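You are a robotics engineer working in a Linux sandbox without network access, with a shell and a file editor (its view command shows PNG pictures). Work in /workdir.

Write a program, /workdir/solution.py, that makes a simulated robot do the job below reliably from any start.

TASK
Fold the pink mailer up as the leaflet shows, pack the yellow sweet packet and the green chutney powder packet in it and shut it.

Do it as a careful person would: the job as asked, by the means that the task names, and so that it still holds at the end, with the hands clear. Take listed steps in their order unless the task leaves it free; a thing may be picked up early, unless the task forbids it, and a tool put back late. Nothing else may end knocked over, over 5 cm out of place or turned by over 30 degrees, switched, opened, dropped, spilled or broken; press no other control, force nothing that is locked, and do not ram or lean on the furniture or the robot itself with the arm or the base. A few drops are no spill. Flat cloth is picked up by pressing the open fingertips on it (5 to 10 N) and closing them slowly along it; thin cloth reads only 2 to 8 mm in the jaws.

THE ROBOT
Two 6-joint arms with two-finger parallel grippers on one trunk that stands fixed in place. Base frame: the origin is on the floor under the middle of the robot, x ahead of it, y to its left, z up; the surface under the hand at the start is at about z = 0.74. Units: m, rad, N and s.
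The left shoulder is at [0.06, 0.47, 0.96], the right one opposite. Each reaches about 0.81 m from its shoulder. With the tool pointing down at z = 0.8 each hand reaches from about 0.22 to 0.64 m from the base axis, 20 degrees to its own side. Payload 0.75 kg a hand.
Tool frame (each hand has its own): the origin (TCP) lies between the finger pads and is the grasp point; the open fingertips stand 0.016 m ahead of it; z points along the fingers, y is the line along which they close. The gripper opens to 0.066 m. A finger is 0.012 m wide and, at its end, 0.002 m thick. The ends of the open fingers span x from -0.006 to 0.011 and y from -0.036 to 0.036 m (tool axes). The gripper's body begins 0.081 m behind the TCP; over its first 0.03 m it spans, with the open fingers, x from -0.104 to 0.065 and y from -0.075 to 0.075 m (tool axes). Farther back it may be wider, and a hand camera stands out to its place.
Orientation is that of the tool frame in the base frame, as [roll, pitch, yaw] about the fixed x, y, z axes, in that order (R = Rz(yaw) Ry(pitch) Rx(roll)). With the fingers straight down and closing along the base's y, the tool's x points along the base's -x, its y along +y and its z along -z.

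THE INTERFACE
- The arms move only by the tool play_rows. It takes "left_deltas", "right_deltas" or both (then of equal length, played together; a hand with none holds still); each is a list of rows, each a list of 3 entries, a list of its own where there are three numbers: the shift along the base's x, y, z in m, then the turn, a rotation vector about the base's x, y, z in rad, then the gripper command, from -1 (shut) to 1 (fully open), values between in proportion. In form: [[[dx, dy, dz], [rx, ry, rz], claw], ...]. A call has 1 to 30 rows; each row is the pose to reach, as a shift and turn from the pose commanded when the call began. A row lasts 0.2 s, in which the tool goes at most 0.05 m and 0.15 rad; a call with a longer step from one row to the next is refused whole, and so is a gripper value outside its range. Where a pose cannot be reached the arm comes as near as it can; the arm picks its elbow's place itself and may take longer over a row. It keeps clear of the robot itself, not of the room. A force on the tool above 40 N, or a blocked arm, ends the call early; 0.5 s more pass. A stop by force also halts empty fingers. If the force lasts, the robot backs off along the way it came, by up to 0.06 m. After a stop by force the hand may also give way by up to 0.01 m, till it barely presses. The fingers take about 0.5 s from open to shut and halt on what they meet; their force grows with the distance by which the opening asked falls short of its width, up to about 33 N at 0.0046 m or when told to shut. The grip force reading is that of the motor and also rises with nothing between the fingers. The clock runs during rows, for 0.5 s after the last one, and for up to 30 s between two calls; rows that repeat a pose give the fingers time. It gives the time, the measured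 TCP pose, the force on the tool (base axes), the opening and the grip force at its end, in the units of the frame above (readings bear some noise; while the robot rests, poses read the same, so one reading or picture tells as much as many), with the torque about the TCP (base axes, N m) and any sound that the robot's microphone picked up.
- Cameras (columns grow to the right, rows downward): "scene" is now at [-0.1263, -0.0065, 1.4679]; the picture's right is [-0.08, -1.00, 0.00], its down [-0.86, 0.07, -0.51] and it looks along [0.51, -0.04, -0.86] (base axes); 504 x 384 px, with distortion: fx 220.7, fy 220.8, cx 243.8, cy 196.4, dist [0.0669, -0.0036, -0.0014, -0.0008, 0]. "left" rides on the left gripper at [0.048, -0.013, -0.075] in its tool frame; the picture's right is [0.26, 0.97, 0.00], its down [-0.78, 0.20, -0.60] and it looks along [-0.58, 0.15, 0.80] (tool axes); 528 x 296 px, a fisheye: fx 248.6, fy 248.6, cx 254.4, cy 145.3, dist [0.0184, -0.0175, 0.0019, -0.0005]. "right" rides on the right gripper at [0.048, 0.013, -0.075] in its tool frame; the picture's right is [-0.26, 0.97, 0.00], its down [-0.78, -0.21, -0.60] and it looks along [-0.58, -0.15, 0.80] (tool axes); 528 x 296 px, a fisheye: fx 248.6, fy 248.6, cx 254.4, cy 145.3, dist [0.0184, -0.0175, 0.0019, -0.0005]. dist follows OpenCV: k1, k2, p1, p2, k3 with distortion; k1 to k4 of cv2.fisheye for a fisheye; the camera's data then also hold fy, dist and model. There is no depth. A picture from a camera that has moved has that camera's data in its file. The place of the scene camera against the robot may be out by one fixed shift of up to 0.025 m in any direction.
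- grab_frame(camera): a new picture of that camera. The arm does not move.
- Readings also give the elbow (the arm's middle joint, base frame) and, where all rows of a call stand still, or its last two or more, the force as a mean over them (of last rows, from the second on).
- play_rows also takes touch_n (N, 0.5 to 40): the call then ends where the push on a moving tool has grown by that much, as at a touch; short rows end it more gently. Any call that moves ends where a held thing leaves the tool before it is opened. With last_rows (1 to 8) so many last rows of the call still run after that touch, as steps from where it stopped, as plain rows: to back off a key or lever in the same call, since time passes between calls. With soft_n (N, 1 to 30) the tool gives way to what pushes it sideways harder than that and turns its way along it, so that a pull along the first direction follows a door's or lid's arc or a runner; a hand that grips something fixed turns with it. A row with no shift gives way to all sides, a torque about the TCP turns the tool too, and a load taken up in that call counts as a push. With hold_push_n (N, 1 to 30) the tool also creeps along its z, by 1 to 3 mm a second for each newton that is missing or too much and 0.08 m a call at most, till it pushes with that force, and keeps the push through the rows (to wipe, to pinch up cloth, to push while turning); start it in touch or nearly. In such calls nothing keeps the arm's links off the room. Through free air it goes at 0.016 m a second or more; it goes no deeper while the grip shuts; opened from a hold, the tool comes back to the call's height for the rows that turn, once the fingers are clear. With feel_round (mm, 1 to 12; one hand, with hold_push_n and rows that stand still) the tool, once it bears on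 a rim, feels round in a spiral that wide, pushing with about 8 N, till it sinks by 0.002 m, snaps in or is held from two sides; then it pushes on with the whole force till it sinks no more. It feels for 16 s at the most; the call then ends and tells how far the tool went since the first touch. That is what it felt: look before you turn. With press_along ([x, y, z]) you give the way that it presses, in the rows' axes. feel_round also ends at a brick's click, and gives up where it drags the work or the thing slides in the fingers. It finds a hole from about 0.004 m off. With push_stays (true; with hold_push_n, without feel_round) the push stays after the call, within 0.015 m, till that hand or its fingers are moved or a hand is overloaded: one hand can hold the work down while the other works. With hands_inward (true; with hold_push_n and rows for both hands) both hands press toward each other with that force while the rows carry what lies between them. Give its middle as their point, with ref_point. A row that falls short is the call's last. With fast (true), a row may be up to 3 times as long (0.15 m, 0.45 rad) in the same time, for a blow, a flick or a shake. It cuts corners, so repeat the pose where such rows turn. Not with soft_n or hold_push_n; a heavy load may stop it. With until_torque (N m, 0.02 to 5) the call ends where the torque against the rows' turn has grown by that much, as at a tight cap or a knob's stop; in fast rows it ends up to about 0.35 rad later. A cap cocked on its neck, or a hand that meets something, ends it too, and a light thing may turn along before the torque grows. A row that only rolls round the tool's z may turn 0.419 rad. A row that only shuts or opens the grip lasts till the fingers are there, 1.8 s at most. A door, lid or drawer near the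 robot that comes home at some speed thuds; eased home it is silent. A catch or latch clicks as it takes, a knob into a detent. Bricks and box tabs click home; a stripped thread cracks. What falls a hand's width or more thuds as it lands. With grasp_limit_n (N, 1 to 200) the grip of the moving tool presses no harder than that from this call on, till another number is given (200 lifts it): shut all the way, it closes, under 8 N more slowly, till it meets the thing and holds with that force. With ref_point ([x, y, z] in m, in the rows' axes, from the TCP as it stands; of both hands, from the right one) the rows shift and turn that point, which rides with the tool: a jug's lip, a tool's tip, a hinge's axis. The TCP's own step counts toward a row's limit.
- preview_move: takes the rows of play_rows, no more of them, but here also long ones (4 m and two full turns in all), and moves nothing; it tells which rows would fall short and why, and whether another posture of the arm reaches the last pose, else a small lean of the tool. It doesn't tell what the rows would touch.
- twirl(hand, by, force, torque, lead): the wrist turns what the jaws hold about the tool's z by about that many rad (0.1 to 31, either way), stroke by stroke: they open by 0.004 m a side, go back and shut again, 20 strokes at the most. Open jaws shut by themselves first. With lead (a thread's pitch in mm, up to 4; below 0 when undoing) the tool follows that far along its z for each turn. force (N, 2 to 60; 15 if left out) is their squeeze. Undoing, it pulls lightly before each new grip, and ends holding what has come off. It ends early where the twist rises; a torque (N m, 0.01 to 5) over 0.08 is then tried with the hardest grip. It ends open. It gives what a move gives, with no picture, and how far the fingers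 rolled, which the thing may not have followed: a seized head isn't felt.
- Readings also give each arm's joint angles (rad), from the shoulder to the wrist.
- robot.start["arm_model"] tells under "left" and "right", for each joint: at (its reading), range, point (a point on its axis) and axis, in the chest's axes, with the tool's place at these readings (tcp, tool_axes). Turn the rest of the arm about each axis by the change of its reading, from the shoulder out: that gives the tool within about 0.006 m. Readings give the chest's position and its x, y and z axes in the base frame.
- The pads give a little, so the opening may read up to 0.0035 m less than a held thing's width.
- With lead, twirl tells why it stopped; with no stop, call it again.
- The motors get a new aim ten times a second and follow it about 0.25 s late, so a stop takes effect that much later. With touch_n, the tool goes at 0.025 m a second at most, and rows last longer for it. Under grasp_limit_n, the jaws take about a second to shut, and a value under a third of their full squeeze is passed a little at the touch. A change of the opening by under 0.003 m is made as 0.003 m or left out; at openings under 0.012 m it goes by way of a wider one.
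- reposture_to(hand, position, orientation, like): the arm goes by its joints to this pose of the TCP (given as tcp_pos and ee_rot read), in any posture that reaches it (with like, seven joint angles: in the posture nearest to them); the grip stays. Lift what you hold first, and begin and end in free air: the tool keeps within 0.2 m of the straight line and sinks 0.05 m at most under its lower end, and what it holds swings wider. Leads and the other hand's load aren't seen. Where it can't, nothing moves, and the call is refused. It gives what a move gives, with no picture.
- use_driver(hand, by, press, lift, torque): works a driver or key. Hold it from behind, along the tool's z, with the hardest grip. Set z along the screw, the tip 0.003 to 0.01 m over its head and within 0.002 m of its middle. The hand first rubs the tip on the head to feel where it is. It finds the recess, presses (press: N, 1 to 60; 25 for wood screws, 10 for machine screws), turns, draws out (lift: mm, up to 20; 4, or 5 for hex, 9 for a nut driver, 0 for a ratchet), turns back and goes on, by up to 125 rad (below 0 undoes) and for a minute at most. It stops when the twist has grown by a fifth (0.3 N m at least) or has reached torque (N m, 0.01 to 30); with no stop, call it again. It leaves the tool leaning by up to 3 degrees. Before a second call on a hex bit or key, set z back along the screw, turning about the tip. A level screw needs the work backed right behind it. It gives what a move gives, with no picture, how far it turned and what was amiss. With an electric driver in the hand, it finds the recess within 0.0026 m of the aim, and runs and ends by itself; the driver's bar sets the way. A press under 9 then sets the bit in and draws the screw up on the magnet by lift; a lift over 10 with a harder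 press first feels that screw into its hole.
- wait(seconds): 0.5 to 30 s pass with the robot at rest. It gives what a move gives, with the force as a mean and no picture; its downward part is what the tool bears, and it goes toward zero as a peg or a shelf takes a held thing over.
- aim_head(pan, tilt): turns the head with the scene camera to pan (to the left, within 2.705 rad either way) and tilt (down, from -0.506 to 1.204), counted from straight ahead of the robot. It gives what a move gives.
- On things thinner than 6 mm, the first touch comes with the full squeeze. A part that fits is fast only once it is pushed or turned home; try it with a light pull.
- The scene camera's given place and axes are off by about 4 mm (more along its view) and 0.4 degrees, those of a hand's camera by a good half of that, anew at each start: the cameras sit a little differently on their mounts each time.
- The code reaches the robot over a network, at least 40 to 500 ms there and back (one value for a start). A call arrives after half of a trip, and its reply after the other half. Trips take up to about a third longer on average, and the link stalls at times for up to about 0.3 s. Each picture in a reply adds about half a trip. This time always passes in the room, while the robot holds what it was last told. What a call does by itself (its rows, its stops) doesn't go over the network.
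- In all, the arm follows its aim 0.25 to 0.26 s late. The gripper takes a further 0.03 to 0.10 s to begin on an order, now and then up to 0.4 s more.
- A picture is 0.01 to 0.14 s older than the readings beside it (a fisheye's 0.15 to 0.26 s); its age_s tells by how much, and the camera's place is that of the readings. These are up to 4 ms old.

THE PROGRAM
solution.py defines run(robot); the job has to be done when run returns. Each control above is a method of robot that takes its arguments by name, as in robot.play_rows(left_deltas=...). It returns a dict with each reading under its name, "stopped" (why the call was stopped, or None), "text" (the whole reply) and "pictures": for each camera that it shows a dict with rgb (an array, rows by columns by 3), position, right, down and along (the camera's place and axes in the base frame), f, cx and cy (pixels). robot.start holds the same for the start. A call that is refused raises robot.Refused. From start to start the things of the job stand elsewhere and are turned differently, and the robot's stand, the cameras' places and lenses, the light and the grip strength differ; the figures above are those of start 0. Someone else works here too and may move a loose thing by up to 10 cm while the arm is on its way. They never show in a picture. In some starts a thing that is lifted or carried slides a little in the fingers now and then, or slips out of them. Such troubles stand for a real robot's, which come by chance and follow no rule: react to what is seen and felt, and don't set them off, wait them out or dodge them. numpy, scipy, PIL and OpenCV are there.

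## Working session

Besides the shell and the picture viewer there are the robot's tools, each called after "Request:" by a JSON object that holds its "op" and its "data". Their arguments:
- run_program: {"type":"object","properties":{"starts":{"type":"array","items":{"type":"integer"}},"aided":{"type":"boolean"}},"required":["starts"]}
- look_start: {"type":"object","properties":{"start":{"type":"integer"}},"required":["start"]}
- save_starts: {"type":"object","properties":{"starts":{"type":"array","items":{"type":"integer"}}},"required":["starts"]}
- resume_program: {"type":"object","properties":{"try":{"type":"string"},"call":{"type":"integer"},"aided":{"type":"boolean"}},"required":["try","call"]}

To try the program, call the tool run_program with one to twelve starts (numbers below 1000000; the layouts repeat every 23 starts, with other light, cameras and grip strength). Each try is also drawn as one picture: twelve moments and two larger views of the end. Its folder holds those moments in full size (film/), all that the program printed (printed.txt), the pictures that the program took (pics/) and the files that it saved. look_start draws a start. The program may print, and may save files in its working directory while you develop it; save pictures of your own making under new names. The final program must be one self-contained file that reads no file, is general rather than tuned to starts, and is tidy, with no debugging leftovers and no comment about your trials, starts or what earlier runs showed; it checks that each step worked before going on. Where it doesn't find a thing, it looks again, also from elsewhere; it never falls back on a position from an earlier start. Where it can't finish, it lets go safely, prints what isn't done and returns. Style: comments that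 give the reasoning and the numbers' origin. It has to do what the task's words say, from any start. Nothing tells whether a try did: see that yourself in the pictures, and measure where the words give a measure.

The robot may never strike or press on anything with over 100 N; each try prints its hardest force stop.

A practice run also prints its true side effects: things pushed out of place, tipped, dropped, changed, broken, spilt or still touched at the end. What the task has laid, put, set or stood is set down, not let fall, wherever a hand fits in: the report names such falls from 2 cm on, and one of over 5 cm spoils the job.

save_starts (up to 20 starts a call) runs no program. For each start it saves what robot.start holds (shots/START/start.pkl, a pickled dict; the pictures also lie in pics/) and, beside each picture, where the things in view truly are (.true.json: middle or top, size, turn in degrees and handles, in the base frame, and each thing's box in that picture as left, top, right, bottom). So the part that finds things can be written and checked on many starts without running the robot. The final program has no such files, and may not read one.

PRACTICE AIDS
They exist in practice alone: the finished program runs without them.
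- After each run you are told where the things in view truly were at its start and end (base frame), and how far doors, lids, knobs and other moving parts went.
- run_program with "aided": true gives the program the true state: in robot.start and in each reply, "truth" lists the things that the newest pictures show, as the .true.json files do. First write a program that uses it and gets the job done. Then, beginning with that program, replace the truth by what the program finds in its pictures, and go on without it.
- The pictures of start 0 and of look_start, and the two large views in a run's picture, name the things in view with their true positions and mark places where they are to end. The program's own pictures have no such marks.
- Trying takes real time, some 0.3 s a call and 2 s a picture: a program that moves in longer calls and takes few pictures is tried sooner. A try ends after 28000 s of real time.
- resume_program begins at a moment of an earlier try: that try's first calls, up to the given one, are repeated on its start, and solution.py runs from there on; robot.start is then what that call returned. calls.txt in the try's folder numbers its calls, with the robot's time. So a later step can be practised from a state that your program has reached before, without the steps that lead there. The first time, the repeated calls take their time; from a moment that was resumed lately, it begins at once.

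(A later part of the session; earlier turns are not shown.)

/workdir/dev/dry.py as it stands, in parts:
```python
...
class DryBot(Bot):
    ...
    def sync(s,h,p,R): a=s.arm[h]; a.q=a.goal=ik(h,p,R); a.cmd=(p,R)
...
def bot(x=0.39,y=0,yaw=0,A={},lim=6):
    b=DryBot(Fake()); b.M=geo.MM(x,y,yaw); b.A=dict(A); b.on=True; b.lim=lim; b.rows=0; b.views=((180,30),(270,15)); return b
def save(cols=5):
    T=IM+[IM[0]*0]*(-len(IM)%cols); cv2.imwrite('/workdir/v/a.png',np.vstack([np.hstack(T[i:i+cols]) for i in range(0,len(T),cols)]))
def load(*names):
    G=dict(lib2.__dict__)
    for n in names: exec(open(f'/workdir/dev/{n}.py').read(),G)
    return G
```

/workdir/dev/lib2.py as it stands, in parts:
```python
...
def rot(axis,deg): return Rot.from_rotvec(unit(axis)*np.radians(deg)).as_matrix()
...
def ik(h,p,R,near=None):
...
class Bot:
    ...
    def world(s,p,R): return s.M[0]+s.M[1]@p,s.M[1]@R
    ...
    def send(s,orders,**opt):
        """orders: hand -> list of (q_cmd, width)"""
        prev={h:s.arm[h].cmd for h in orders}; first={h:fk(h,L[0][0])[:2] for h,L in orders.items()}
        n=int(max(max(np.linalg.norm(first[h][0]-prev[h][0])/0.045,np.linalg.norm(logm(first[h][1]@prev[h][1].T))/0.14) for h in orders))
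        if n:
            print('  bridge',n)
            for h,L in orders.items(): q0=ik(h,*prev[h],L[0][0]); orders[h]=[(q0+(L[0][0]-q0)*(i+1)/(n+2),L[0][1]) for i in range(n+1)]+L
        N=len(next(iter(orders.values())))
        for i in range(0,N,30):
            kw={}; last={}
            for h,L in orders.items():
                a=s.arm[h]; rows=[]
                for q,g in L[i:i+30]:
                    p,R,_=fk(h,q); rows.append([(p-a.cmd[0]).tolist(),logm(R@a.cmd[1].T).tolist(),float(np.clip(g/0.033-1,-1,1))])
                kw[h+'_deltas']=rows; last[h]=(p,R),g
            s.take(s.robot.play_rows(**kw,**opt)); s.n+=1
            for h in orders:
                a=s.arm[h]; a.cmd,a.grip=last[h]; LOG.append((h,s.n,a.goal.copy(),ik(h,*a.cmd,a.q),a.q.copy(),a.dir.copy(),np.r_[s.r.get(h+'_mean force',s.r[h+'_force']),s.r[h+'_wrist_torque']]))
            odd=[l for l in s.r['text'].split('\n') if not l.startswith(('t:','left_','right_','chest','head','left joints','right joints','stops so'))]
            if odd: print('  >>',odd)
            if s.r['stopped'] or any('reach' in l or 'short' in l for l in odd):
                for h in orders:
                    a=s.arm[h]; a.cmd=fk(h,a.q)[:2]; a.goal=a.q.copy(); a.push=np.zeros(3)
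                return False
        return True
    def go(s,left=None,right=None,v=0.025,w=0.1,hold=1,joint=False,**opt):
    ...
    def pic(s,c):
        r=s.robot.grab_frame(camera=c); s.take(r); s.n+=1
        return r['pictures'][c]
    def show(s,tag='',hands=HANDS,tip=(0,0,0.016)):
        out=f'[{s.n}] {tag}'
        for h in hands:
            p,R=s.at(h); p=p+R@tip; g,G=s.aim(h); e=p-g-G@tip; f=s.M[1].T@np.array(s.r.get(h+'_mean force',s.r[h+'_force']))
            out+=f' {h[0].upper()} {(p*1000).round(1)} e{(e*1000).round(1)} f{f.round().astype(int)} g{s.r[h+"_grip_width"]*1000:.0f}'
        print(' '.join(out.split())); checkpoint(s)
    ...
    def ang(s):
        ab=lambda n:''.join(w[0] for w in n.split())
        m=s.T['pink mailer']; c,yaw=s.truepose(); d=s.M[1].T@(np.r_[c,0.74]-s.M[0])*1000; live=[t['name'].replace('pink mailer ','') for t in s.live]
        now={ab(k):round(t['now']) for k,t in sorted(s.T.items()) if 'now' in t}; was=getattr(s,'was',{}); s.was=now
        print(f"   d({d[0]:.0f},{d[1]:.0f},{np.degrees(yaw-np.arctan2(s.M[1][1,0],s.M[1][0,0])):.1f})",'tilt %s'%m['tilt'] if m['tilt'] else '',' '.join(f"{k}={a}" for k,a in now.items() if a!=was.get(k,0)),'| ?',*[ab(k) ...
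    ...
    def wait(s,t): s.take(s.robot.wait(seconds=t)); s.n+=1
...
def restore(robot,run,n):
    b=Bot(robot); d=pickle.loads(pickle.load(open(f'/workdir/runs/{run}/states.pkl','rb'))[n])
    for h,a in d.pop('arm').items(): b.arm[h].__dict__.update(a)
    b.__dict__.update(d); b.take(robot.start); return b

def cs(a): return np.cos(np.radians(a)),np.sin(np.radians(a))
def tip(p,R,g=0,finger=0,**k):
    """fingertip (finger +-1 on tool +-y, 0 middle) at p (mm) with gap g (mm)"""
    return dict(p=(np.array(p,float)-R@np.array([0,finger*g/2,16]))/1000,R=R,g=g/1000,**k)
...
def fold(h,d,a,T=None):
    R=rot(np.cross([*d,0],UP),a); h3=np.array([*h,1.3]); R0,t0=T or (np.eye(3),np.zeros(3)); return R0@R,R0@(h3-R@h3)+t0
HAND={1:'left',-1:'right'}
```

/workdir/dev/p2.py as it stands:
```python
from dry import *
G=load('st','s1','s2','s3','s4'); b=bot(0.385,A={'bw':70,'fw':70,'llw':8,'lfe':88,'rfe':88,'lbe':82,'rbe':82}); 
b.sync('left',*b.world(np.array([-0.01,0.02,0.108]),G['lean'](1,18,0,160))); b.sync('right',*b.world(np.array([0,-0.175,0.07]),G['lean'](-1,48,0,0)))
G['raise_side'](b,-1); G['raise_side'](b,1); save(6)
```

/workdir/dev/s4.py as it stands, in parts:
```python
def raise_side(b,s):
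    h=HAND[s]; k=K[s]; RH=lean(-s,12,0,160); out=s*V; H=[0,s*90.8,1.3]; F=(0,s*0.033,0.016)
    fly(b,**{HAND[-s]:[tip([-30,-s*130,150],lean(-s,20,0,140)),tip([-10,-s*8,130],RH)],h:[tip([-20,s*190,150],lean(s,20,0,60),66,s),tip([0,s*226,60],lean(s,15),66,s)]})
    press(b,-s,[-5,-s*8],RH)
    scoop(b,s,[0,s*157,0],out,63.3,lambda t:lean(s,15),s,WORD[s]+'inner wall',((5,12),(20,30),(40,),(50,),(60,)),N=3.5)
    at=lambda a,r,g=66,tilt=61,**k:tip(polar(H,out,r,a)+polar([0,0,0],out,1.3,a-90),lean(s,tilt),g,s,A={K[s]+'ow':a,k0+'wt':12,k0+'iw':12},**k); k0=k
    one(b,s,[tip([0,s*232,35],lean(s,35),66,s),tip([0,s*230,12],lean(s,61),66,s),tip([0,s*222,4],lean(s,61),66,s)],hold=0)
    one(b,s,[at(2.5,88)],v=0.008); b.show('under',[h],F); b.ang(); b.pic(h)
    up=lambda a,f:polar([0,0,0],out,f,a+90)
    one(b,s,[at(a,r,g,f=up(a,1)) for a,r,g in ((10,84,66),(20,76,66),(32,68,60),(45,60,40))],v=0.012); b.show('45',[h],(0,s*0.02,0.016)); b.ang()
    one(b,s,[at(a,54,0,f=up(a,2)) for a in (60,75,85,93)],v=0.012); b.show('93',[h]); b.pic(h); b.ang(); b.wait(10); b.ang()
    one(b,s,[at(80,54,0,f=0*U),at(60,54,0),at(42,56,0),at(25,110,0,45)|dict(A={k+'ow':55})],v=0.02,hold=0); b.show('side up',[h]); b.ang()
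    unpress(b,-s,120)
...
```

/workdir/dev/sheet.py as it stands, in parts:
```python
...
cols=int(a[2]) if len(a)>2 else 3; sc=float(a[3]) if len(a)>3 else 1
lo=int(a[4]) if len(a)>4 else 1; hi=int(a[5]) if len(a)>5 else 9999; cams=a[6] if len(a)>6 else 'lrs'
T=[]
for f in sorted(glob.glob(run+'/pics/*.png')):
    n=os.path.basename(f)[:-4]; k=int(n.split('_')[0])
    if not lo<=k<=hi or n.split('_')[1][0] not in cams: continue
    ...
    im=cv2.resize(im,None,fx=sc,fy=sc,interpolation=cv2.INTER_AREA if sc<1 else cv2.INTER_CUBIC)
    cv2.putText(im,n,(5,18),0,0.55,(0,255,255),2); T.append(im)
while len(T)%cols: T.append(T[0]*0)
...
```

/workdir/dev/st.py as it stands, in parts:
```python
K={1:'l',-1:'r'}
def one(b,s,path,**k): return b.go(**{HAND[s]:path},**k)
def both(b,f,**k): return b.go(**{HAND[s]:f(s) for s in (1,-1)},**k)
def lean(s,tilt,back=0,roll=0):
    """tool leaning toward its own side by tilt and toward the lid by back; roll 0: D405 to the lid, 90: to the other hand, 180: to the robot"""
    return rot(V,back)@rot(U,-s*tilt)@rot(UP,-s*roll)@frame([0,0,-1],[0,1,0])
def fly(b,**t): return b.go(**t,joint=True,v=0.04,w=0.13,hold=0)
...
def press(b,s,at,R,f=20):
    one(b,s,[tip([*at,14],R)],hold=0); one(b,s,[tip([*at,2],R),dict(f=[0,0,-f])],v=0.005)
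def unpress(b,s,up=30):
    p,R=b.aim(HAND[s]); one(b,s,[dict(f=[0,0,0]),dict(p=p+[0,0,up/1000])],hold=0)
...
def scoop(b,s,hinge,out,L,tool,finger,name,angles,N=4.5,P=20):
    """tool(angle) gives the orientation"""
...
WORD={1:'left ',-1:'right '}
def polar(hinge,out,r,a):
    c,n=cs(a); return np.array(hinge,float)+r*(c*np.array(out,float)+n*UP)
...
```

View /workdir/v/s.png

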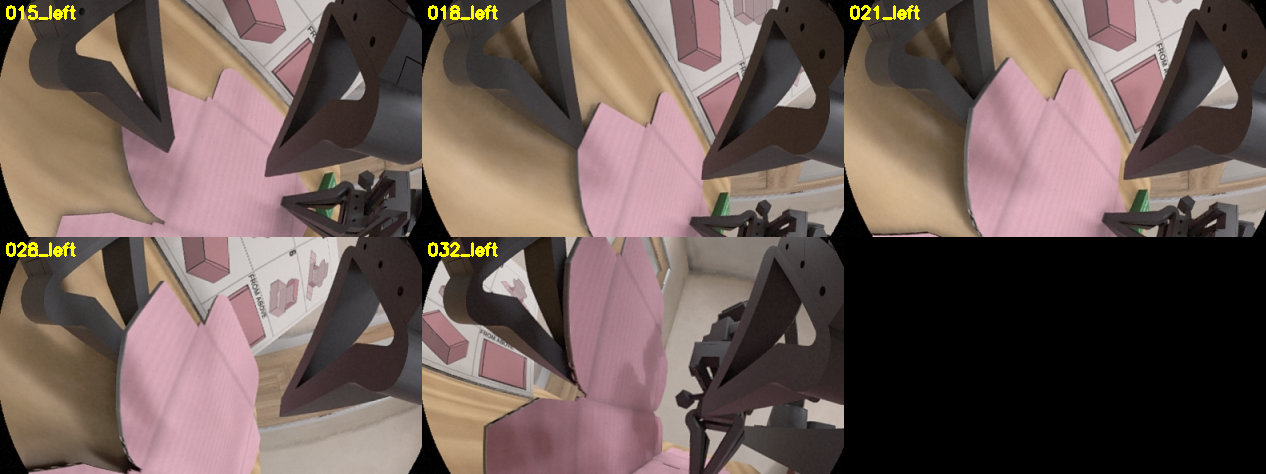

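```bash
cd /workdir; ls runs/033_start3/pics | head -20; python3 - <<'E'
s=open('/workdir/dev/s4.py').read()
s=s[:s.index("def raise_side")]+'''def on_side(s,a,b,r):
    """point on the underside of the inner wall, r from its hinge, and the direction that folds it"""
    T=fold((0,s*160.6),(0,s),b/2,fold((0,s*153.8),(0,s),b/2,fold((0,s*90.8),(0,s),a)))
    return T[0]@[0,s*(160.6+r),0]+T[1],T[0][:,2],{K[s]+'ow':a,K[s]+'wt':b/2,K[s]+'iw':b/2}
def raise_side(b,s):
    h=HAND[s]; k=K[s]; RH=lean(-s,12,0,160); out=s*V; F=(0,s*0.033,0.016)
    fly(b,**{HAND[-s]:[tip([-30,-s*130,150],lean(-s,20,0,140)),tip([-10,-s*22,130],RH)],h:[tip([-20,s*190,150],lean(s,20,0,60),66,s),tip([0,s*226,60],lean(s,15),66,s)]})
    press(b,-s,[-5,-s*22],RH)
    scoop(b,s,[0,s*157,0],out,63.3,lambda t:lean(s,15),s,WORD[s]+'inner wall',((5,12),(20,30),(40,50),(60,)),N=3.5)
    def at(a,bend,r=32,f=0):
        p,n,A=on_side(s,a,bend,r); return tip(p,lean(s,61),66,s,A=A,f=f*n)
    one(b,s,[tip([0,s*232,35],lean(s,35),66,s),tip([0,s*230,12],lean(s,61),66,s),tip([0,s*222,5],lean(s,61),66,s)],hold=0)
    one(b,s,[at(0,10)],v=0.008); b.show('under',[h],F); b.ang()
    one(b,s,[at(a,15+a/8,f=0.8) for a in (8,20,32,45)],v=0.012); b.show('45',[h],F); b.ang()
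    one(b,s,[at(a,15+a/8,f=1.2) for a in (60,75,85,95)],v=0.012); b.show('93',[h],F); b.pic(h); b.ang(); b.wait(10); b.ang()
    one(b,s,[at(80,20),at(60,15),at(42,12),at(36,12,90)|dict(A=on_side(s,55,15,0)[2])],v=0.02,hold=0); b.show('side up',[h],F); b.ang()
    unpress(b,-s,120)
'''
open('/workdir/dev/s4.py','w').write(s)
s=open('/workdir/dev/lib2.py').read()
s=s.replace("                return False\n","                raise SystemExit('stopped')\n")
open('/workdir/dev/lib2.py','w').write(s)
E
cd dev; python3 p2.py;  cd ..; ./mk lib2 st s1 s2 s3 s4 r
```

```text
157_scene.json
157_scene.png
170_right.json
170_right.png
174_right.json
174_right.png
177_right.json
177_right.png
182_scene.json
182_scene.png
195_left.json
195_left.png
199_left.json
199_left.png
202_left.json
202_left.png
207_scene.json
207_scene.png
right inner wall 
-- scooped
  R[  0 -190  43] f-/riw:-7
-- under
-- 45
  LR rail/f+:23
  LR rail/f+:14
-- 93
-- side up
left inner wall 
-- scooped
  L[ 0 190 43] f+/liw:-7
-- under
-- 45
  LR f-/rail:23
  LR f-/rail:14
-- 93
-- side up
```

```bash
cd /workdir; python3 - <<'E'
s=open('/workdir/dev/sheet.py').read()
s=s.replace("for f in sorted(glob.glob(run+'/pics/*.png')):\n    n=os.path.basename(f)[:-4]; k=int(n.split('_')[0])","for k,f in enumerate(sorted(glob.glob(run+'/pics/*.png'),key=lambda f:int(os.path.basename(f).split('_')[0]))):\n    n=os.path.basename(f)[:-4]").replace("cv2.putText(im,n,","cv2.putText(im,f'{k} '+n,").replace("if len(a)>4 else 1;","if len(a)>4 else 0;")
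open('/workdir/dev/sheet.py','w').write(s)
E
```

```text
(no output)
```

Request:
{"op": "resume_program", "data": {"try": "031_start3", "call": 123, "aided": true}}

```text
start 3: the program ran to its end; ended at 382 s after 42 calls; force stops 0; side effects: none; picture: runs/034_start3/film.png
truly, at the start (base frame, m): pink mailer middle [0.334, -0.015, 0.741], turned -90.0 degrees; yellow sweet packet middle [0.421, 0.314, 0.751], turned 158.0 degrees; pink mailer inside top [0.338, -0.015, 0.743], turned -90.0 degrees; green chutney powder packet middle [0.551, -0.204, 0.749], turned -39.0 degrees; pink mailer left wall top middle [0.334, 0.143, 0.741], turned to 0.0 degrees (shut 90.0, open 0.0); pink mailer left inner wall middle [0.334, 0.177, 0.741], turned to 0.0 degrees (shut 90.0, open 0.0); pink mailer left back ear middle [0.421, 0.098, 0.741], turned to 0.0 degrees (shut 90.0, open 0.0); pink mailer left outer wall middle [0.334, 0.108, 0.741], turned to -0.0 degrees (shut 90.0, open 0.0); pink mailer left lid wing middle [0.509, 0.088, 0.741], turned to 0.0 degrees (shut 90.0, open 0.0); pink mailer left front ear middle [0.248, 0.098, 0.741], turned to -0.0 degrees (shut 90.0, open 0.0); pink mailer back wall middle [0.423, -0.015, 0.741], turned to -0.0 degrees (shut 90.0, open 0.0); pink mailer lid middle [0.509, -0.015, 0.741], turned to -0.0 degrees (shut 90.0, open 0.0); pink mailer front wall middle [0.247, -0.015, 0.741], turned to 0.0 degrees (shut 90.0, open 0.0); pink mailer tuck flap middle [0.592, -0.015, 0.741], turned to -0.0 degrees (shut 90.0, open 0.0); pink mailer right back ear middle [0.421, -0.127, 0.741], turned to 0.0 degrees (shut 90.0, open 0.0); pink mailer right outer wall middle [0.334, -0.137, 0.741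], turned to -0.0 degrees (shut 90.0, open 0.0)
truly, at the end (base frame, m): pink mailer middle [0.383, 0.002, 0.741], turned -88.0 degrees; yellow sweet packet middle [0.429, 0.282, 0.751], turned 159.0 degrees; pink mailer inside top [0.387, 0.003, 0.743], turned -88.0 degrees; green chutney powder packet middle [0.551, -0.204, 0.749], turned -39.0 degrees; pink mailer left inner wall middle [0.378, 0.147, 0.824], turned to 24.0 degrees (shut 90.0, open 0.0); pink mailer lid middle [0.484, 0.006, 0.851], turned to -0.6 degrees (shut 90.0, open 0.0); pink mailer left wall top middle [0.378, 0.137, 0.792], turned to 1.4 degrees (shut 90.0, open 0.0); pink mailer right front ear middle [0.344, -0.086, 0.778], turned to 91.4 degrees (shut 90.0, open 0.0); pink mailer right inner wall middle [0.389, -0.142, 0.826], turned to 8.3 degrees (shut 90.0, open 0.0); pink mailer right back ear middle [0.432, -0.088, 0.779], turned to 79.5 degrees (shut 90.0, open 0.0); pink mailer front wall middle [0.317, 0.0, 0.771], turned to 71.1 degrees (shut 90.0, open 0.0); pink mailer right lid wing middle [0.489, -0.096, 0.851], turned to 0.0 degrees (shut 90.0, open 0.0); pink mailer back wall middle [0.452, 0.005, 0.771], turned to 68.1 degrees (shut 90.0, open 0.0); pink mailer right wall top middle [0.388, -0.129, 0.794], turned to 7.9 degrees (shut 90.0, open 0.0); pink mailer right outer wall middle [0.388, -0.108, 0.767], turned to 52.1 degrees (shut 90.0, open 0.0); pink mailer tuck flap middle [0.516, 0.008, 0.927], turned to 0.0 degrees (shut 90.0, open 0.0)
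truly, parts that move: pink mailer left wall top turns from 90 (shut) to 0 (open) degrees: 0 at the start, -0.9 to 13.9 on the way, 1.4 at the end; pink mailer left inner wall turns from 90 (shut) to 0 (open) degrees: 0 at the start, 0 to 41 on the way, 24 at the end; pink mailer left back ear turns from 90 (shut) to 0 (open) degrees: 0 at the start, 0 to 88.8 on the way, 78.9 at the end; pink mailer left outer wall turns from 90 (shut) to 0 (open) degrees: -0 at the start, -0 to 88.3 on the way, 49.3 at the end; pink mailer left lid wing turns from 90 (shut) to 0 (open) degrees: 0 at the start, 0 to 6.6 on the way, 6.6 at the end; pink mailer left front ear turns from 90 (shut) to 0 (open) degrees: -0 at the start, -0 to 89.9 on the way, 89.9 at the end; pink mailer back wall turns from 90 (shut) to 0 (open) degrees: -0 at the start, -0 to 68.1 on the way, 68.1 at the end; pink mailer lid turns from 90 (shut) to 0 (open) degrees: -0 at the start, -0.6 to -0 on the way, -0.6 at the end
right inner wall (r67.8,a0.0,s-1.6) d0,0 w0.0 |(r63.3,a-0.2,s-1.1) d0,0 w0.0 |(r63.4,a10.1,s-1.5) d0,0 w2.7 |(r63.3,a27.8,s-1.4) d0,0 w14.4 |(r57.8,a55.6,s-3.9) d0,0 w19.7 |(r58.7,a64.3,s-3.9) d0,0 w22.1 |
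[133] scooped R [ -4.4 -156.4 59.9] e[-4.5 5.5 -0.6] f[ 0 -3 -2] g54
   d(0,0,0.0)  bw=68 fw=71 lbe=79 lfe=90 llw=7 l=-1 rbe=80 rfe=91 riw=15 row=14 rwt=16 | ?
[137] under R [ -0.6 -191.6 5. ] e[-0.6 0.7 -1.2] f[-2 0 2] g64
   d(0,0,0.0)  riw=7 row=1 rwt=7 | ?
[138] 45 R [ -1.6 -151.7 80.5] e[-1.6 1.9 0.4] f[-1 -1 -2] g64
   d(0,0,0.0)  riw=12 row=44 rwt=13 | ?
[139] 93 R [ -1.9 -67. 97.8] e[-2. 0.3 -0.6] f[-2 -3 2] g64
   d(0,0,0.0)  rbe=98 rfe=100 riw=14 row=93 rwt=15 | ?
   d(0,0,0.0)  rbe=99 | ?
[142] side up R [ 2.2 -207.7 108.2] e[ 2.2 0.3 -0.7] f[ 3 1 -2] g64
   d(0,0,0.0)  rbe=80 rfe=91 riw=8 row=52 rwt=8 | ?
   d(1,-1,-0.0)   | ?
[144] right up L [ -4.9 23.8 121.1] e[ 0.8 1.2 -1.2] f[-1 0 -2] g0 R [ 0.8 -190.9 137.2] e[ 1.7 0.1 -0.6] f[ 2 2 -2] g64
left inner wall (r69.0,a-0.5,s1.8) d0,0 w-0.0 |(r64.7,a-0.3,s1.5) d0,0 w-0.0 |(r62.7,a8.9,s2.7) d0,0 w2.2 |(r62.8,a27.8,s2.5) d0,0 w14.1 |(r62.7,a51.6,s2.2) d0,0 w41.0 |(r62.1,a70.1,s4.7) d0,0 w22.7 |
[154] scooped L [ -5.3 153.7 65.2] e[-5.3 -9.5 5. ] f[-1 2 -1] g51
   d(0,0,0.0)  liw=23 lwt=-1 | ?
[158] under L [ 13.3 197.8 15.2] e[13.3 5.5 9. ] f[-2 6 15] g65
   d(0,0,0.0)  lwt=0 | ?
[159] 45 L [ -0.8 153.3 79.7] e[-0.8 -0.3 -0.3] f[-1 2 -2] g66
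   d(0,0,0.0)  liw=37 low=35 lwt=7 | ?
[160] 93 L [-0.7 65.3 99.2] e[-0.7 -2.1 0.8] f[-2 3 2] g66
   d(0,0,0.0)  lbe=89 liw=38 low=88 | ?
   d(0,0,0.0)  liw=37 | ?
[163] side up L [ 2.2 206.4 108.8] e[ 2.1 -1.6 -0.1] f[ 2 -2 -2] g66
   d(0,0,0.0)  lbe=79 liw=24 low=49 lwt=1 | ?
   d(0,0,-0.0)   | ?
[165] sides up L [ 1.5 190.3 137.7] e[ 1.5 -1.7 -0.1] f[ 3 -2 -3] g66 R [ -3.4 -22. 123.7] e[ 1.3 -0.3 1.5] f[ 0 0 -2] g0
```

```bash
cd /workdir/dev; cat > p5.py <<'E'
from dry import *
G=load('st'); lean=G['lean']
for y in (-0.04,0.04):
  for tilt,v,w in ((0,87,20),(15,75,30),(30,68,50),(45,110,90),(50,150,90)):
    print(y,tilt,*[ (r,ik('left',np.array([0.385,y+v/1000,0.74+w/1000]),lean(1,tilt,0,r))[3:].round(2)) for r in (0,160,180,200)])
E
python3 p5.py
```

```text
-0.04 0 (0, array([-0.  ,  1.07,  0.92])) (160, array([-0.  ,  1.07, -1.88])) (180, array([-0.  ,  1.07, -2.23])) (200, array([-0.  ,  1.07, -2.57]))
-0.04 15 (0, array([0.24, 0.79, 0.72])) (160, array([ 0.24,  0.79, -2.08])) (180, array([ 0.24,  0.79, -2.43])) (200, array([ 0.24,  0.79, -2.77]))
-0.04 30 (0, array([0.66, 0.6 , 0.31])) (160, array([ 0.66,  0.6 , -2.48])) (180, array([ 0.66,  0.6 , -2.83])) (200, array([0.66, 0.6 , 3.11]))
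-0.04 45 (0, array([ 1.26,  0.62, -0.35])) (160, array([ 1.26,  0.62, -3.14])) (180, array([1.26, 0.62, 2.79])) (200, array([1.26, 0.62, 2.44]))
-0.04 50 (0, array([ 1.45,  0.71, -0.63])) (160, array([1.45, 0.71, 2.86])) (180, array([1.45, 0.71, 2.51])) (200, array([1.45, 0.71, 2.16]))
0.04 0 (0, array([-0.  ,  0.89,  0.81])) (160, array([-0.  ,  0.89, -1.98])) (180, array([-0.  ,  0.89, -2.33])) (200, array([-0.  ,  0.89, -2.68]))
0.04 15 (0, array([0.31, 0.66, 0.52])) (160, array([ 0.31,  0.66, -2.27])) (180, array([ 0.31,  0.66, -2.62])) (200, array([ 0.31,  0.66, -2.97]))
0.04 30 (0, array([0.81, 0.56, 0.02])) (160, array([ 0.81,  0.56, -2.77])) (180, array([ 0.81,  0.56, -3.12])) (200, array([0.81, 0.56, 2.81]))
0.04 45 (0, array([ 1.29,  0.7 , -0.55])) (160, array([1.29, 0.7 , 2.94])) (180, array([1.29, 0.7 , 2.59])) (200, array([1.29, 0.7 , 2.24]))
0.04 50 (0, array([ 1.39,  0.81, -0.77])) (160, array([1.39, 0.81, 2.72])) (180, array([1.39, 0.81, 2.38])) (200, array([1.39, 0.81, 2.03]))
```

```bash
cd /workdir; cat >> dev/s4.py <<'E'
def roll_sides(b):
    def tool(s,tilt): return rot(U,-s*tilt)@lean(s,0,-20)
    def at(s,a,bend,tilt,r=45,f=0,off=0,g=None):
        p,n,A=on_side(s,a,bend,r); p=p-off*n+8*U
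        if g is None: g=66 if bend<90 else min(66,(93-s*p[1])/cs(tilt)[0])
        return tip(p,tool(s,tilt),g,-s,A=A,f=f*n)
    fly(b,**{HAND[s]:[tip([-30,s*150,170],lean(s,20,-10,80),66),at(s,48,15,45,100,off=45)|dict(A={})] for s in (1,-1)})
    both(b,lambda s:[at(s,48,15,50,off=20)|dict(A={})],hold=0)
    for T in (((52,15,50,0),(70,22,48,0.5),(85,28,45,1),(92,35,45,1.5)),((92,50,42,2),(92,70,38,2),(92,90,32,2)),((91,105,27,2),(91,120,21,2)),((90,135,15,2),(90,150,9,2)),((90,162,4,1),(90,172,0,0))):
        both(b,lambda s:[at(s,a,bend,tilt,f=f) for a,bend,tilt,f in T],v=0.008); b.show(str(T[-1][1])); b.pic('left'); b.ang()
    both(b,lambda s:tip([8,s*87.4,19],tool(s,0),0,n=3),hold=3); b.show('shut'); b.pic('left'); b.ang(); b.wait(3)
    both(b,lambda s:[tip([8,s*87.4,19],tool(s,0),40,n=3)],hold=2); b.show('open'); b.pic('left'); b.ang()
E
cat > dev/p2.py <<'E'
from dry import *
G=load('st','s1','s2','s3','s4'); b=bot(0.385,A={'bw':78,'fw':78,'llw':8,'lfe':88,'rfe':88,'lbe':88,'rbe':88,'low':50,'row':50,'liw':15,'riw':15}); 
b.sync('right',*b.world(np.array([-0.005,-0.025,0.14]),G['lean'](-1,12,0,160))); b.sync('left',*b.world(np.array([0,0.205,0.146]),G['lean'](1,61,0,0)))
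G['roll_sides'](b); b.views=((180,10),); save(7)
E
cd dev; python3 p2.py; tail -2 ../runs/034_start3/calls.txt
```

```text
  L[ 3 113 100] d343 q5=2.1 q6=0.3 q7=-1.2  R[  3 -113 100] d343 q5=2.1 q6=0.3 q7=-1.2 
  L[ 3 94 95] d355 q5=2.2 q6=0.3 q7=-1.2  R[ 3 -94 95] d355 q5=2.2 q6=0.3 q7=-1.2 
-- 35
  L[ 3 85 88] d367 q5=2.1 q6=0.2 q7=-1.1  R[ 3 -85 88] d367 q5=2.1 q6=0.2 q7=-1.1 
  L[ 3 77 76] d379 q5=1.9 q6=0.2 q7=-0.9  R[ 3 -77 76] d379 q5=1.9 q6=0.2 q7=-0.9 
  !reach left 2 [0.8528 0.5146 1.921  0.859  0.0926 0.1205]
  !reach right 2 [0.8528 0.5146 1.921  0.859  0.0926 0.1205]
  L[ 3 74 64] d394 q5=0.9 q6=0.1 q7=0.1  R[ 3 -74 64] d394 q5=0.9 q6=0.1 q7=0.1 
-- 90
  L[ 3 74 57] d405 q5=0.1 q6=0.2 q7=0.9  R[ 3 -74 57] d405 q5=0.1 q6=0.2 q7=0.9 
  L[ 3 74 50] d419 q5=-0.2 q6=0.3 q7=1.2  R[ 3 -74 50] d419 q5=-0.2 q6=0.3 q7=1.2 
-- 120
-- 150
  LR rail/rail:24
  LR rail/rail:19
-- 172
  L[ 3 87 34] f+/low:-4 f-/liw:-7 R[ 3 -87 34] f+/riw:-7 f-/row:-4
-- shut
-- open
164 381.6 s play_rows
165 381.7 s grab_frame
```

View /workdir/v/a.png

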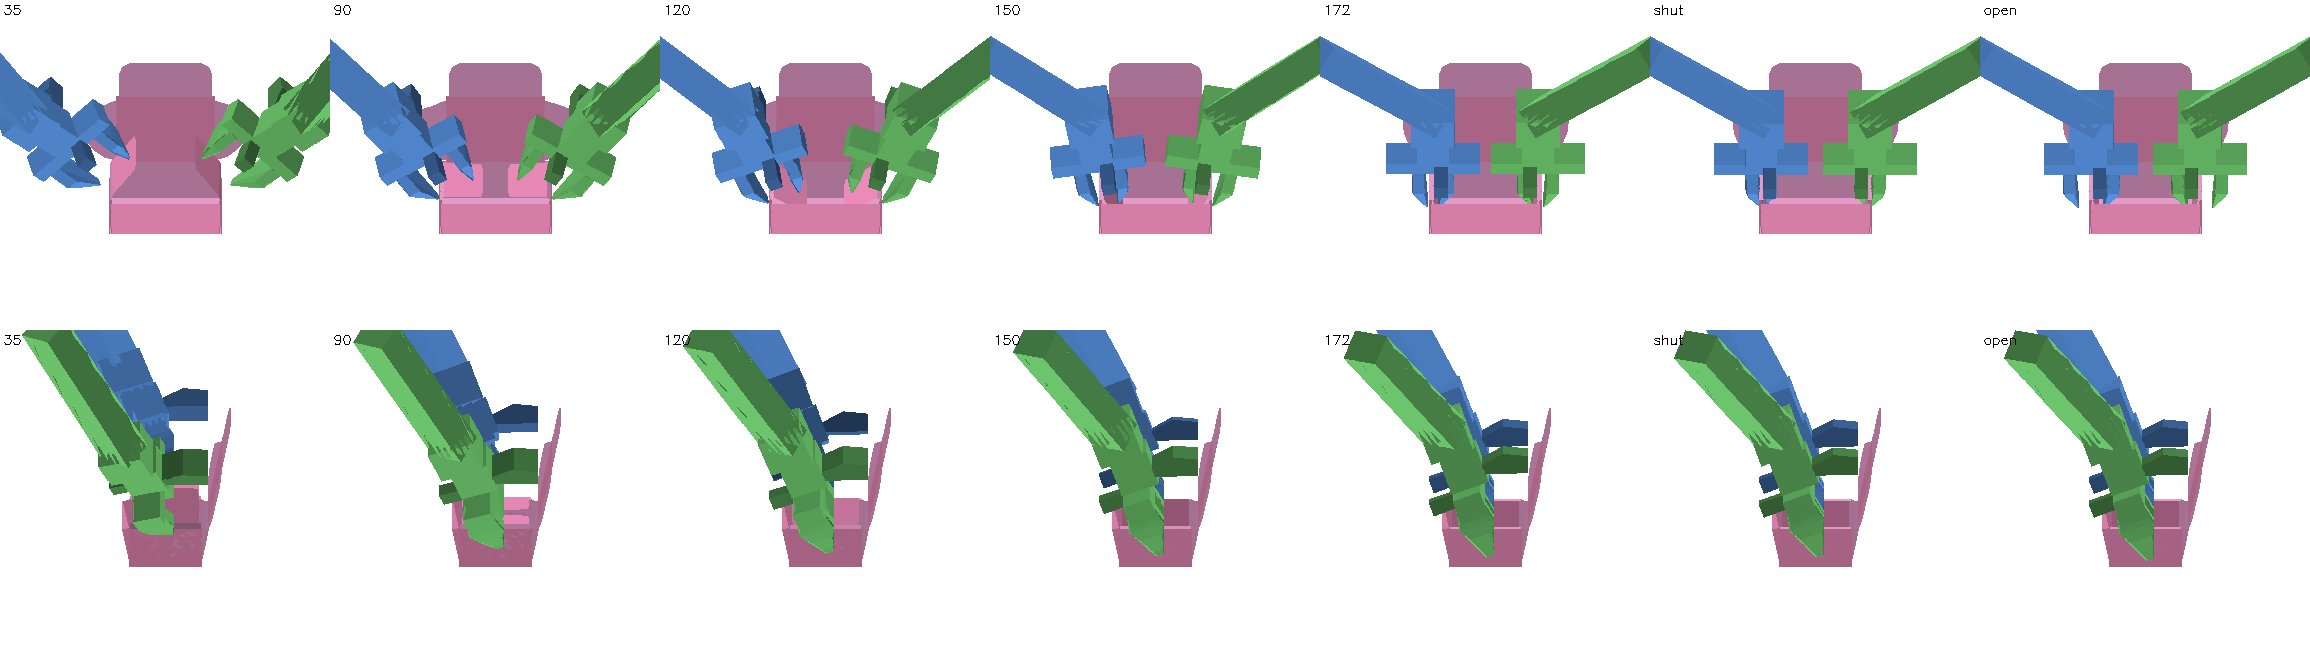

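```bash
cd /workdir; sed -i 's/return rot(U,-s\*tilt)@lean(s,0,-20)/return rot(U,-s*tilt)@lean(s,0,-20*np.clip((32-tilt)\/24,0,1))/' dev/s4.py; cd dev; python3 p2.py; cd ..; cat > dev/r.py <<'E'
def run(robot):
    b=restore(robot,'034_start3',165); roll_sides(b); b.pic('scene'); b.ang()
E
./mk lib2 st s1 s2 s3 s4 r
```

```text
-- 35
  R[ 8 -74 65] d405/rlw:5
-- 90
  L[ 7 74 58] d405/llw:4 R[ 7 -74 58] d405/rlw:3
  L[ 5 74 51] d405/llw:4 R[ 5 -74 51] d405/rlw:4
-- 120
  L[ 4 76 45] d405/llw:5
-- 150
  LR rail/rail:24
  LR rail/rail:19
-- 172
  L[ 3 87 34] f+/low:-4 f-/liw:-7 R[ 3 -87 34] f+/riw:-7 f-/row:-4
-- shut
-- open
```

Request:
{"op": "resume_program", "data": {"try": "034_start3", "call": 165, "aided": true}}

```text
start 3: the program ran to its end; ended at 408 s after 18 calls; force stops 0; side effects: sweet box right inner is still touched; sweet box left side is still touched; sweet box left inner is still touched; picture: runs/035_start3/film.png
truly, at the start (base frame, m): pink mailer middle [0.334, -0.015, 0.741], turned -90.0 degrees; yellow sweet packet middle [0.421, 0.314, 0.751], turned 158.0 degrees; pink mailer inside top [0.338, -0.015, 0.743], turned -90.0 degrees; green chutney powder packet middle [0.551, -0.204, 0.749], turned -39.0 degrees; pink mailer left wall top middle [0.334, 0.143, 0.741], turned to 0.0 degrees (shut 90.0, open 0.0); pink mailer left inner wall middle [0.334, 0.177, 0.741], turned to 0.0 degrees (shut 90.0, open 0.0); pink mailer left back ear middle [0.421, 0.098, 0.741], turned to 0.0 degrees (shut 90.0, open 0.0); pink mailer left outer wall middle [0.334, 0.108, 0.741], turned to -0.0 degrees (shut 90.0, open 0.0); pink mailer left lid wing middle [0.509, 0.088, 0.741], turned to 0.0 degrees (shut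 90.0, open 0.0); pink mailer left front ear middle [0.248, 0.098, 0.741], turned to -0.0 degrees (shut 90.0, open 0.0); pink mailer back wall middle [0.423, -0.015, 0.741], turned to -0.0 degrees (shut 90.0, open 0.0); pink mailer lid middle [0.509, -0.015, 0.741], turned to -0.0 degrees (shut 90.0, open 0.0); pink mailer front wall middle [0.247, -0.015, 0.741], turned to 0.0 degrees (shut 90.0, open 0.0); pink mailer tuck flap middle [0.592, -0.015, 0.741], turned to -0.0 degrees (shut 90.0, open 0.0); pink mailer right back ear middle [0.421, -0.127, 0.741], turned to 0.0 degrees (shut 90.0, open 0.0); pink mailer right outer wall middle [0.334, -0.137, 0.741], turned to -0.0 degrees (shut 90.0, open 0.0)
truly, at the end (base frame, m): pink mailer middle [0.385, 0.003, 0.741], turned -88.0 degrees; yellow sweet packet middle [0.429, 0.282, 0.751], turned 159.0 degrees; pink mailer inside top [0.389, 0.004, 0.743], turned -88.0 degrees; green chutney powder packet middle [0.551, -0.204, 0.749], turned -39.0 degrees; pink mailer left inner wall middle [0.382, 0.07, 0.789], turned to 110.2 degrees (shut 90.0, open 0.0); pink mailer right inner wall middle [0.387, -0.063, 0.789], turned to 106.4 degrees (shut 90.0, open 0.0); pink mailer right wall top middle [0.388, -0.087, 0.808], turned to 28.1 degrees (shut 90.0, open 0.0); pink mailer left wall top middle [0.381, 0.093, 0.808], turned to 24.5 degrees (shut 90.0, open 0.0); pink mailer left outer wall middle [0.381, 0.095, 0.773], turned to 89.3 degrees (shut 90.0, open 0.0); pink mailer right outer wall middle [0.388, -0.088, 0.773], turned to 89.1 degrees (shut 90.0, open 0.0); pink mailer left front ear middle [0.339, 0.089, 0.778], turned to 89.3 degrees (shut 90.0, open 0.0); pink mailer right front ear middle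 [0.346, -0.086, 0.778], turned to 89.2 degrees (shut 90.0, open 0.0); pink mailer back wall middle [0.453, 0.006, 0.771], turned to 67.2 degrees (shut 90.0, open 0.0); pink mailer front wall middle [0.318, 0.001, 0.771], turned to 71.6 degrees (shut 90.0, open 0.0); pink mailer right lid wing middle [0.491, -0.095, 0.85], turned to 0.0 degrees (shut 90.0, open 0.0); pink mailer left lid wing middle [0.481, 0.11, 0.851], turned to 6.7 degrees (shut 90.0, open 0.0)
truly, parts that move: pink mailer left wall top turns from 90 (shut) to 0 (open) degrees: 0 at the start, -0.9 to 24.8 on the way, 24.5 at the end; pink mailer left inner wall turns from 90 (shut) to 0 (open) degrees: 0 at the start, 0 to 115.9 on the way, 110.2 at the end; pink mailer left back ear turns from 90 (shut) to 0 (open) degrees: 0 at the start, 0 to 94.9 on the way, 89.2 at the end; pink mailer left outer wall turns from 90 (shut) to 0 (open) degrees: -0 at the start, -0 to 91.9 on the way, 89.3 at the end; pink mailer left lid wing turns from 90 (shut) to 0 (open) degrees: 0 at the start, 0 to 6.7 on the way, 6.7 at the end; pink mailer left front ear turns from 90 (shut) to 0 (open) degrees: -0 at the start, -0 to 95.2 on the way, 89.3 at the end; pink mailer back wall turns from 90 (shut) to 0 (open) degrees: -0 at the start, -0 to 68.1 on the way, 67.2 at the end; pink mailer lid turns from 90 (shut) to 0 (open) degrees: -0 at the start, -0.6 to -0 on the way, -0.6 at the end
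[168] 35 L [ 6.3 81.5 83.8] e[-1.7 -2.1 -0.3] f[-2 3 2] g66 R [ 6.2 -81.4 84.1] e[-1.8 2.2 0. ] f[-2 -3 2] g66
   d(0,2,0.0)  lbe=90 liw=35 low=90 lwt=6 rbe=98 rfe=99 riw=15 row=93 rwt=16 | ?
[170] 90 L [ 6.8 65.2 50.8] e[-1.2 -0.5 -0.9] f[-3 3 2] g66 R [ 6.8 -64.1 51.5] e[-1.2 1.7 -0.2] f[-3 -1 4] g66
   d(0,2,0.0)  lbe=95 lfe=95 liw=77 low=92 lwt=14 rbe=104 rfe=103 riw=27 row=92 rwt=59 | ?
[172] 120 L [ 9.1 71.2 34.6] e[ 1.1 2.5 -1.6] f[-2 2 4] g52 R [ 8.5 -69.8 38.2] e[ 0.5 -1. 1.9] f[0 1 2] g50
   d(1,2,0.0)  bw=67 lbe=89 lfe=90 liw=112 low=90 lwt=12 rbe=95 rfe=94 riw=79 row=90 rwt=43 | ?
[174] 150 L [10.6 72.3 33.7] e[ 2.5 -4.5 8.4] f[-5 1 11] g39 R [ 10.2 -72.1 36.1] e[ 2.2 4.7 10.9] f[-8 -6 16] g37
   d(2,1,0.0)  liw=116 lwt=20 rbe=90 rfe=90 riw=104 row=89 rwt=32 | ?
[176] 172 L [10.7 72.5 35.8] e[ 2.7 -12.2 15.4] f[-4 3 12] g38 R [ 10.6 -72.4 38.4] e[ 2.6 12.3 18. ] f[-7 -6 18] g36
   d(2,1,0.0)  liw=113 lwt=24 rbe=89 rfe=89 riw=108 rwt=29 | ?
[178] shut L [10.5 72.3 36. ] e[ 2.5 -15.1 16.9] f[ 1 -5 6] g38 R [ 10.3 -72.5 38.6] e[ 2.2 14.9 19.6] f[0 4 8] g36
   d(2,1,0.0)  liw=112 lwt=25 riw=109 rwt=28 | ?
[181] open L [10.3 71.3 36.2] e[ 2.3 -16.1 17.2] f[ 3 -8 5] g42 R [ 9.8 -71.3 38.6] e[ 1.8 16.1 19.5] f[2 7 5] g41
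   d(2,1,0.0)  fw=72 lfe=89 liw=110 low=89 lwt=24 riw=106 | ?
   d(2,1,0.0)   | ?
```

```bash
cd /workdir; python3 dev/sheet.py last 3 1 2 7
```

```text
/workdir/runs/035_start3 6
```

View /workdir/v/s.png

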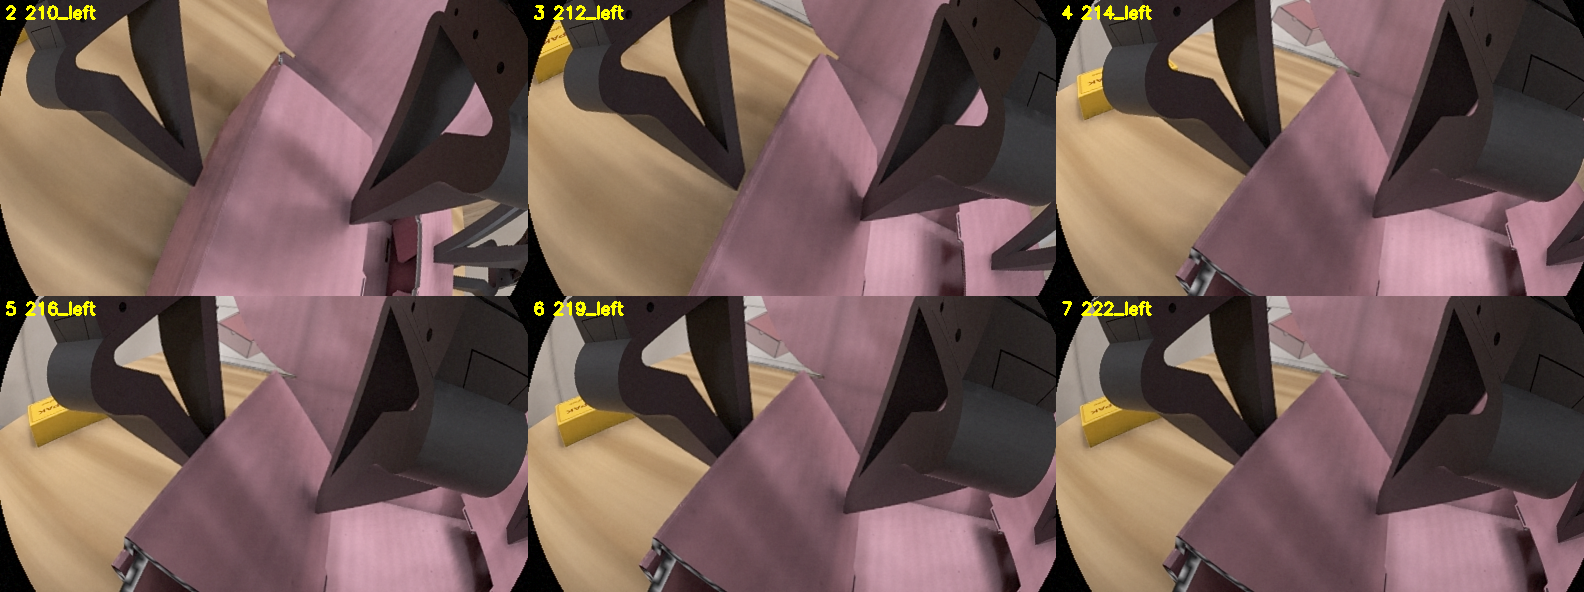

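```bash
cd /workdir; ls runs; for r in runs/01[0-4]*; do echo "== $r"; cut -c1-200 $r/printed.txt | grep -n -i -E "1[3-5][0-9]|stopped" | tail -12; done | tail -70
```

```text
003_start0
004_start3
005_start3
006_start16
006_start3
007_start3
008_start3
009_start3
010_start3
011_start3
012_start3
013_start3
014_start3
015_start3
016_start3
017_start3
018_start3
019_start3
020_start3
021_start3
022_start3
023_start3
024_start3
025_start3
026_start3
027_start3
027_start30
027_start57
028_start3
029_start3
030_start3
031_start3
032_start3
033_start3
034_start3
035_start3
== runs/010_start3
== runs/011_start3
20:[49] arc(55, 105) R [ 0.1 -150.5 86.4] e[ 0.1 0.8 -0.9] f[ 2 2 -1] g49
24:[51] arc(130, 105) R [ 1.5 -24.3 81.6] e[ 1.5 -0.8 -0.1] f[-2 -4 1] g49
30:[56] arc(60, 105) R [ -0.2 -143.3 90.9] e[-0.2 0.3 -1.3] f[2 3 0] g49
== runs/012_start3
4:[65] arc(130, 52) R [ 1.9 -58.1 41.5] e[ 1.9 -0.7 0.4] f[-2 -4 2] g0
5:     M [0.336, -0.015, 0.741] -90.0 0 riw=3 row=130 rwt=13
6:[66] arc(145, 52) R [ 2.2 -49.9 33.7] e[ 2.1 -1.8 2.6] f[-5 -9 8] g0
7:     M [0.336, -0.015, 0.741] -90.0 0 riw=3 row=141 rwt=13
8:[67] arc(45, 60) R [ -0.5 -133.7 44.5] e[-0.5 -0.5 0.7] f[ 2 1 -2] g0
10:  >> ['stopped in row 21 (left hand): the force on the tool passed its limit at 40 N (the readings are from after the stop); the commanded pose is now the measured one']
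12:     M [0.34, -0.011, 0.741] -89.0 0 riw=3 row=141 rwt=13
13:[69] arc(45, 60) R [ 1.6 -131. 51.9] e[1.5 2.3 8.1] f[ 2 1 -2] g0
17:[72] arc(45, 60) R [ 2. -130.5 51.4] e[2. 2.7 7.7] f[ 2 1 -2] g0
== runs/013_start3
1:50 67.5 148.6
2:130 129.1 151.7
3:50 70.1 154.9
4:130 130.2 158.1
6:130 129.6 164.4
8:130 129.6 170.8
10:130 130.1 182.7
12:130 130.3 214.5
15:138 138.0 282.2
17:138 136.9 309.5
== runs/014_start3
```

```bash
cd /workdir
cat > dev/r.py <<'E'
def run(robot):
    b=restore(robot,'031_start3',123); s=-1; RH=lean(-s,30,0,160); h=HAND[s]; R=lean(s,15,-8,-90)
    fly(b,left=tip([10,25,100],RH),right=[tip([-60,-120,130],lean(s,15,0,-40)),tip([-100,-45,100],R)]); press(b,-s,[10,25],RH)
    def at(t,side): return tip(polar([-56.5,-45,1.3],-U,54,t)+polar([0,0,0],-U,side*4.5,t-90),R)
    one(b,s,[at(55,1)]); b.pic('scene')
    def now(): return b.T['front wall']['now']
    for t in (75,80,85,90,94):
        one(b,s,[at(t,1)],v=0.008,hold=2); a=now(); one(b,s,[at(60,1)],v=0.008); print('in',t,a,now())
    one(b,s,[tip([-90,-45,80],R),tip([-45,-45,80],R),at(100,-1)])
    for t in (78,74,70,60,45):
        one(b,s,[at(t,-1)],v=0.008,hold=2); a=now(); one(b,s,[at(100,-1)],v=0.008); print('out',t,a,now())
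    one(b,s,[tip([-45,-45,80],R),tip([-115,-45,80],R),at(35,1)])
    for t in (75,85,94):
        one(b,s,[at(t,1)],v=0.008,hold=2); a=now(); one(b,s,[at(45,1)],v=0.008); print('in',t,a,now())
    one(b,s,[at(94,1)],v=0.008,hold=2); b.wait(15); a=now(); one(b,s,[at(45,1)],v=0.008); print('in',t,a,now()); b.wait(20); print(now())
E
./mk lib2 st s1 s2 s3 s4 r
```

```text
(no output)
```

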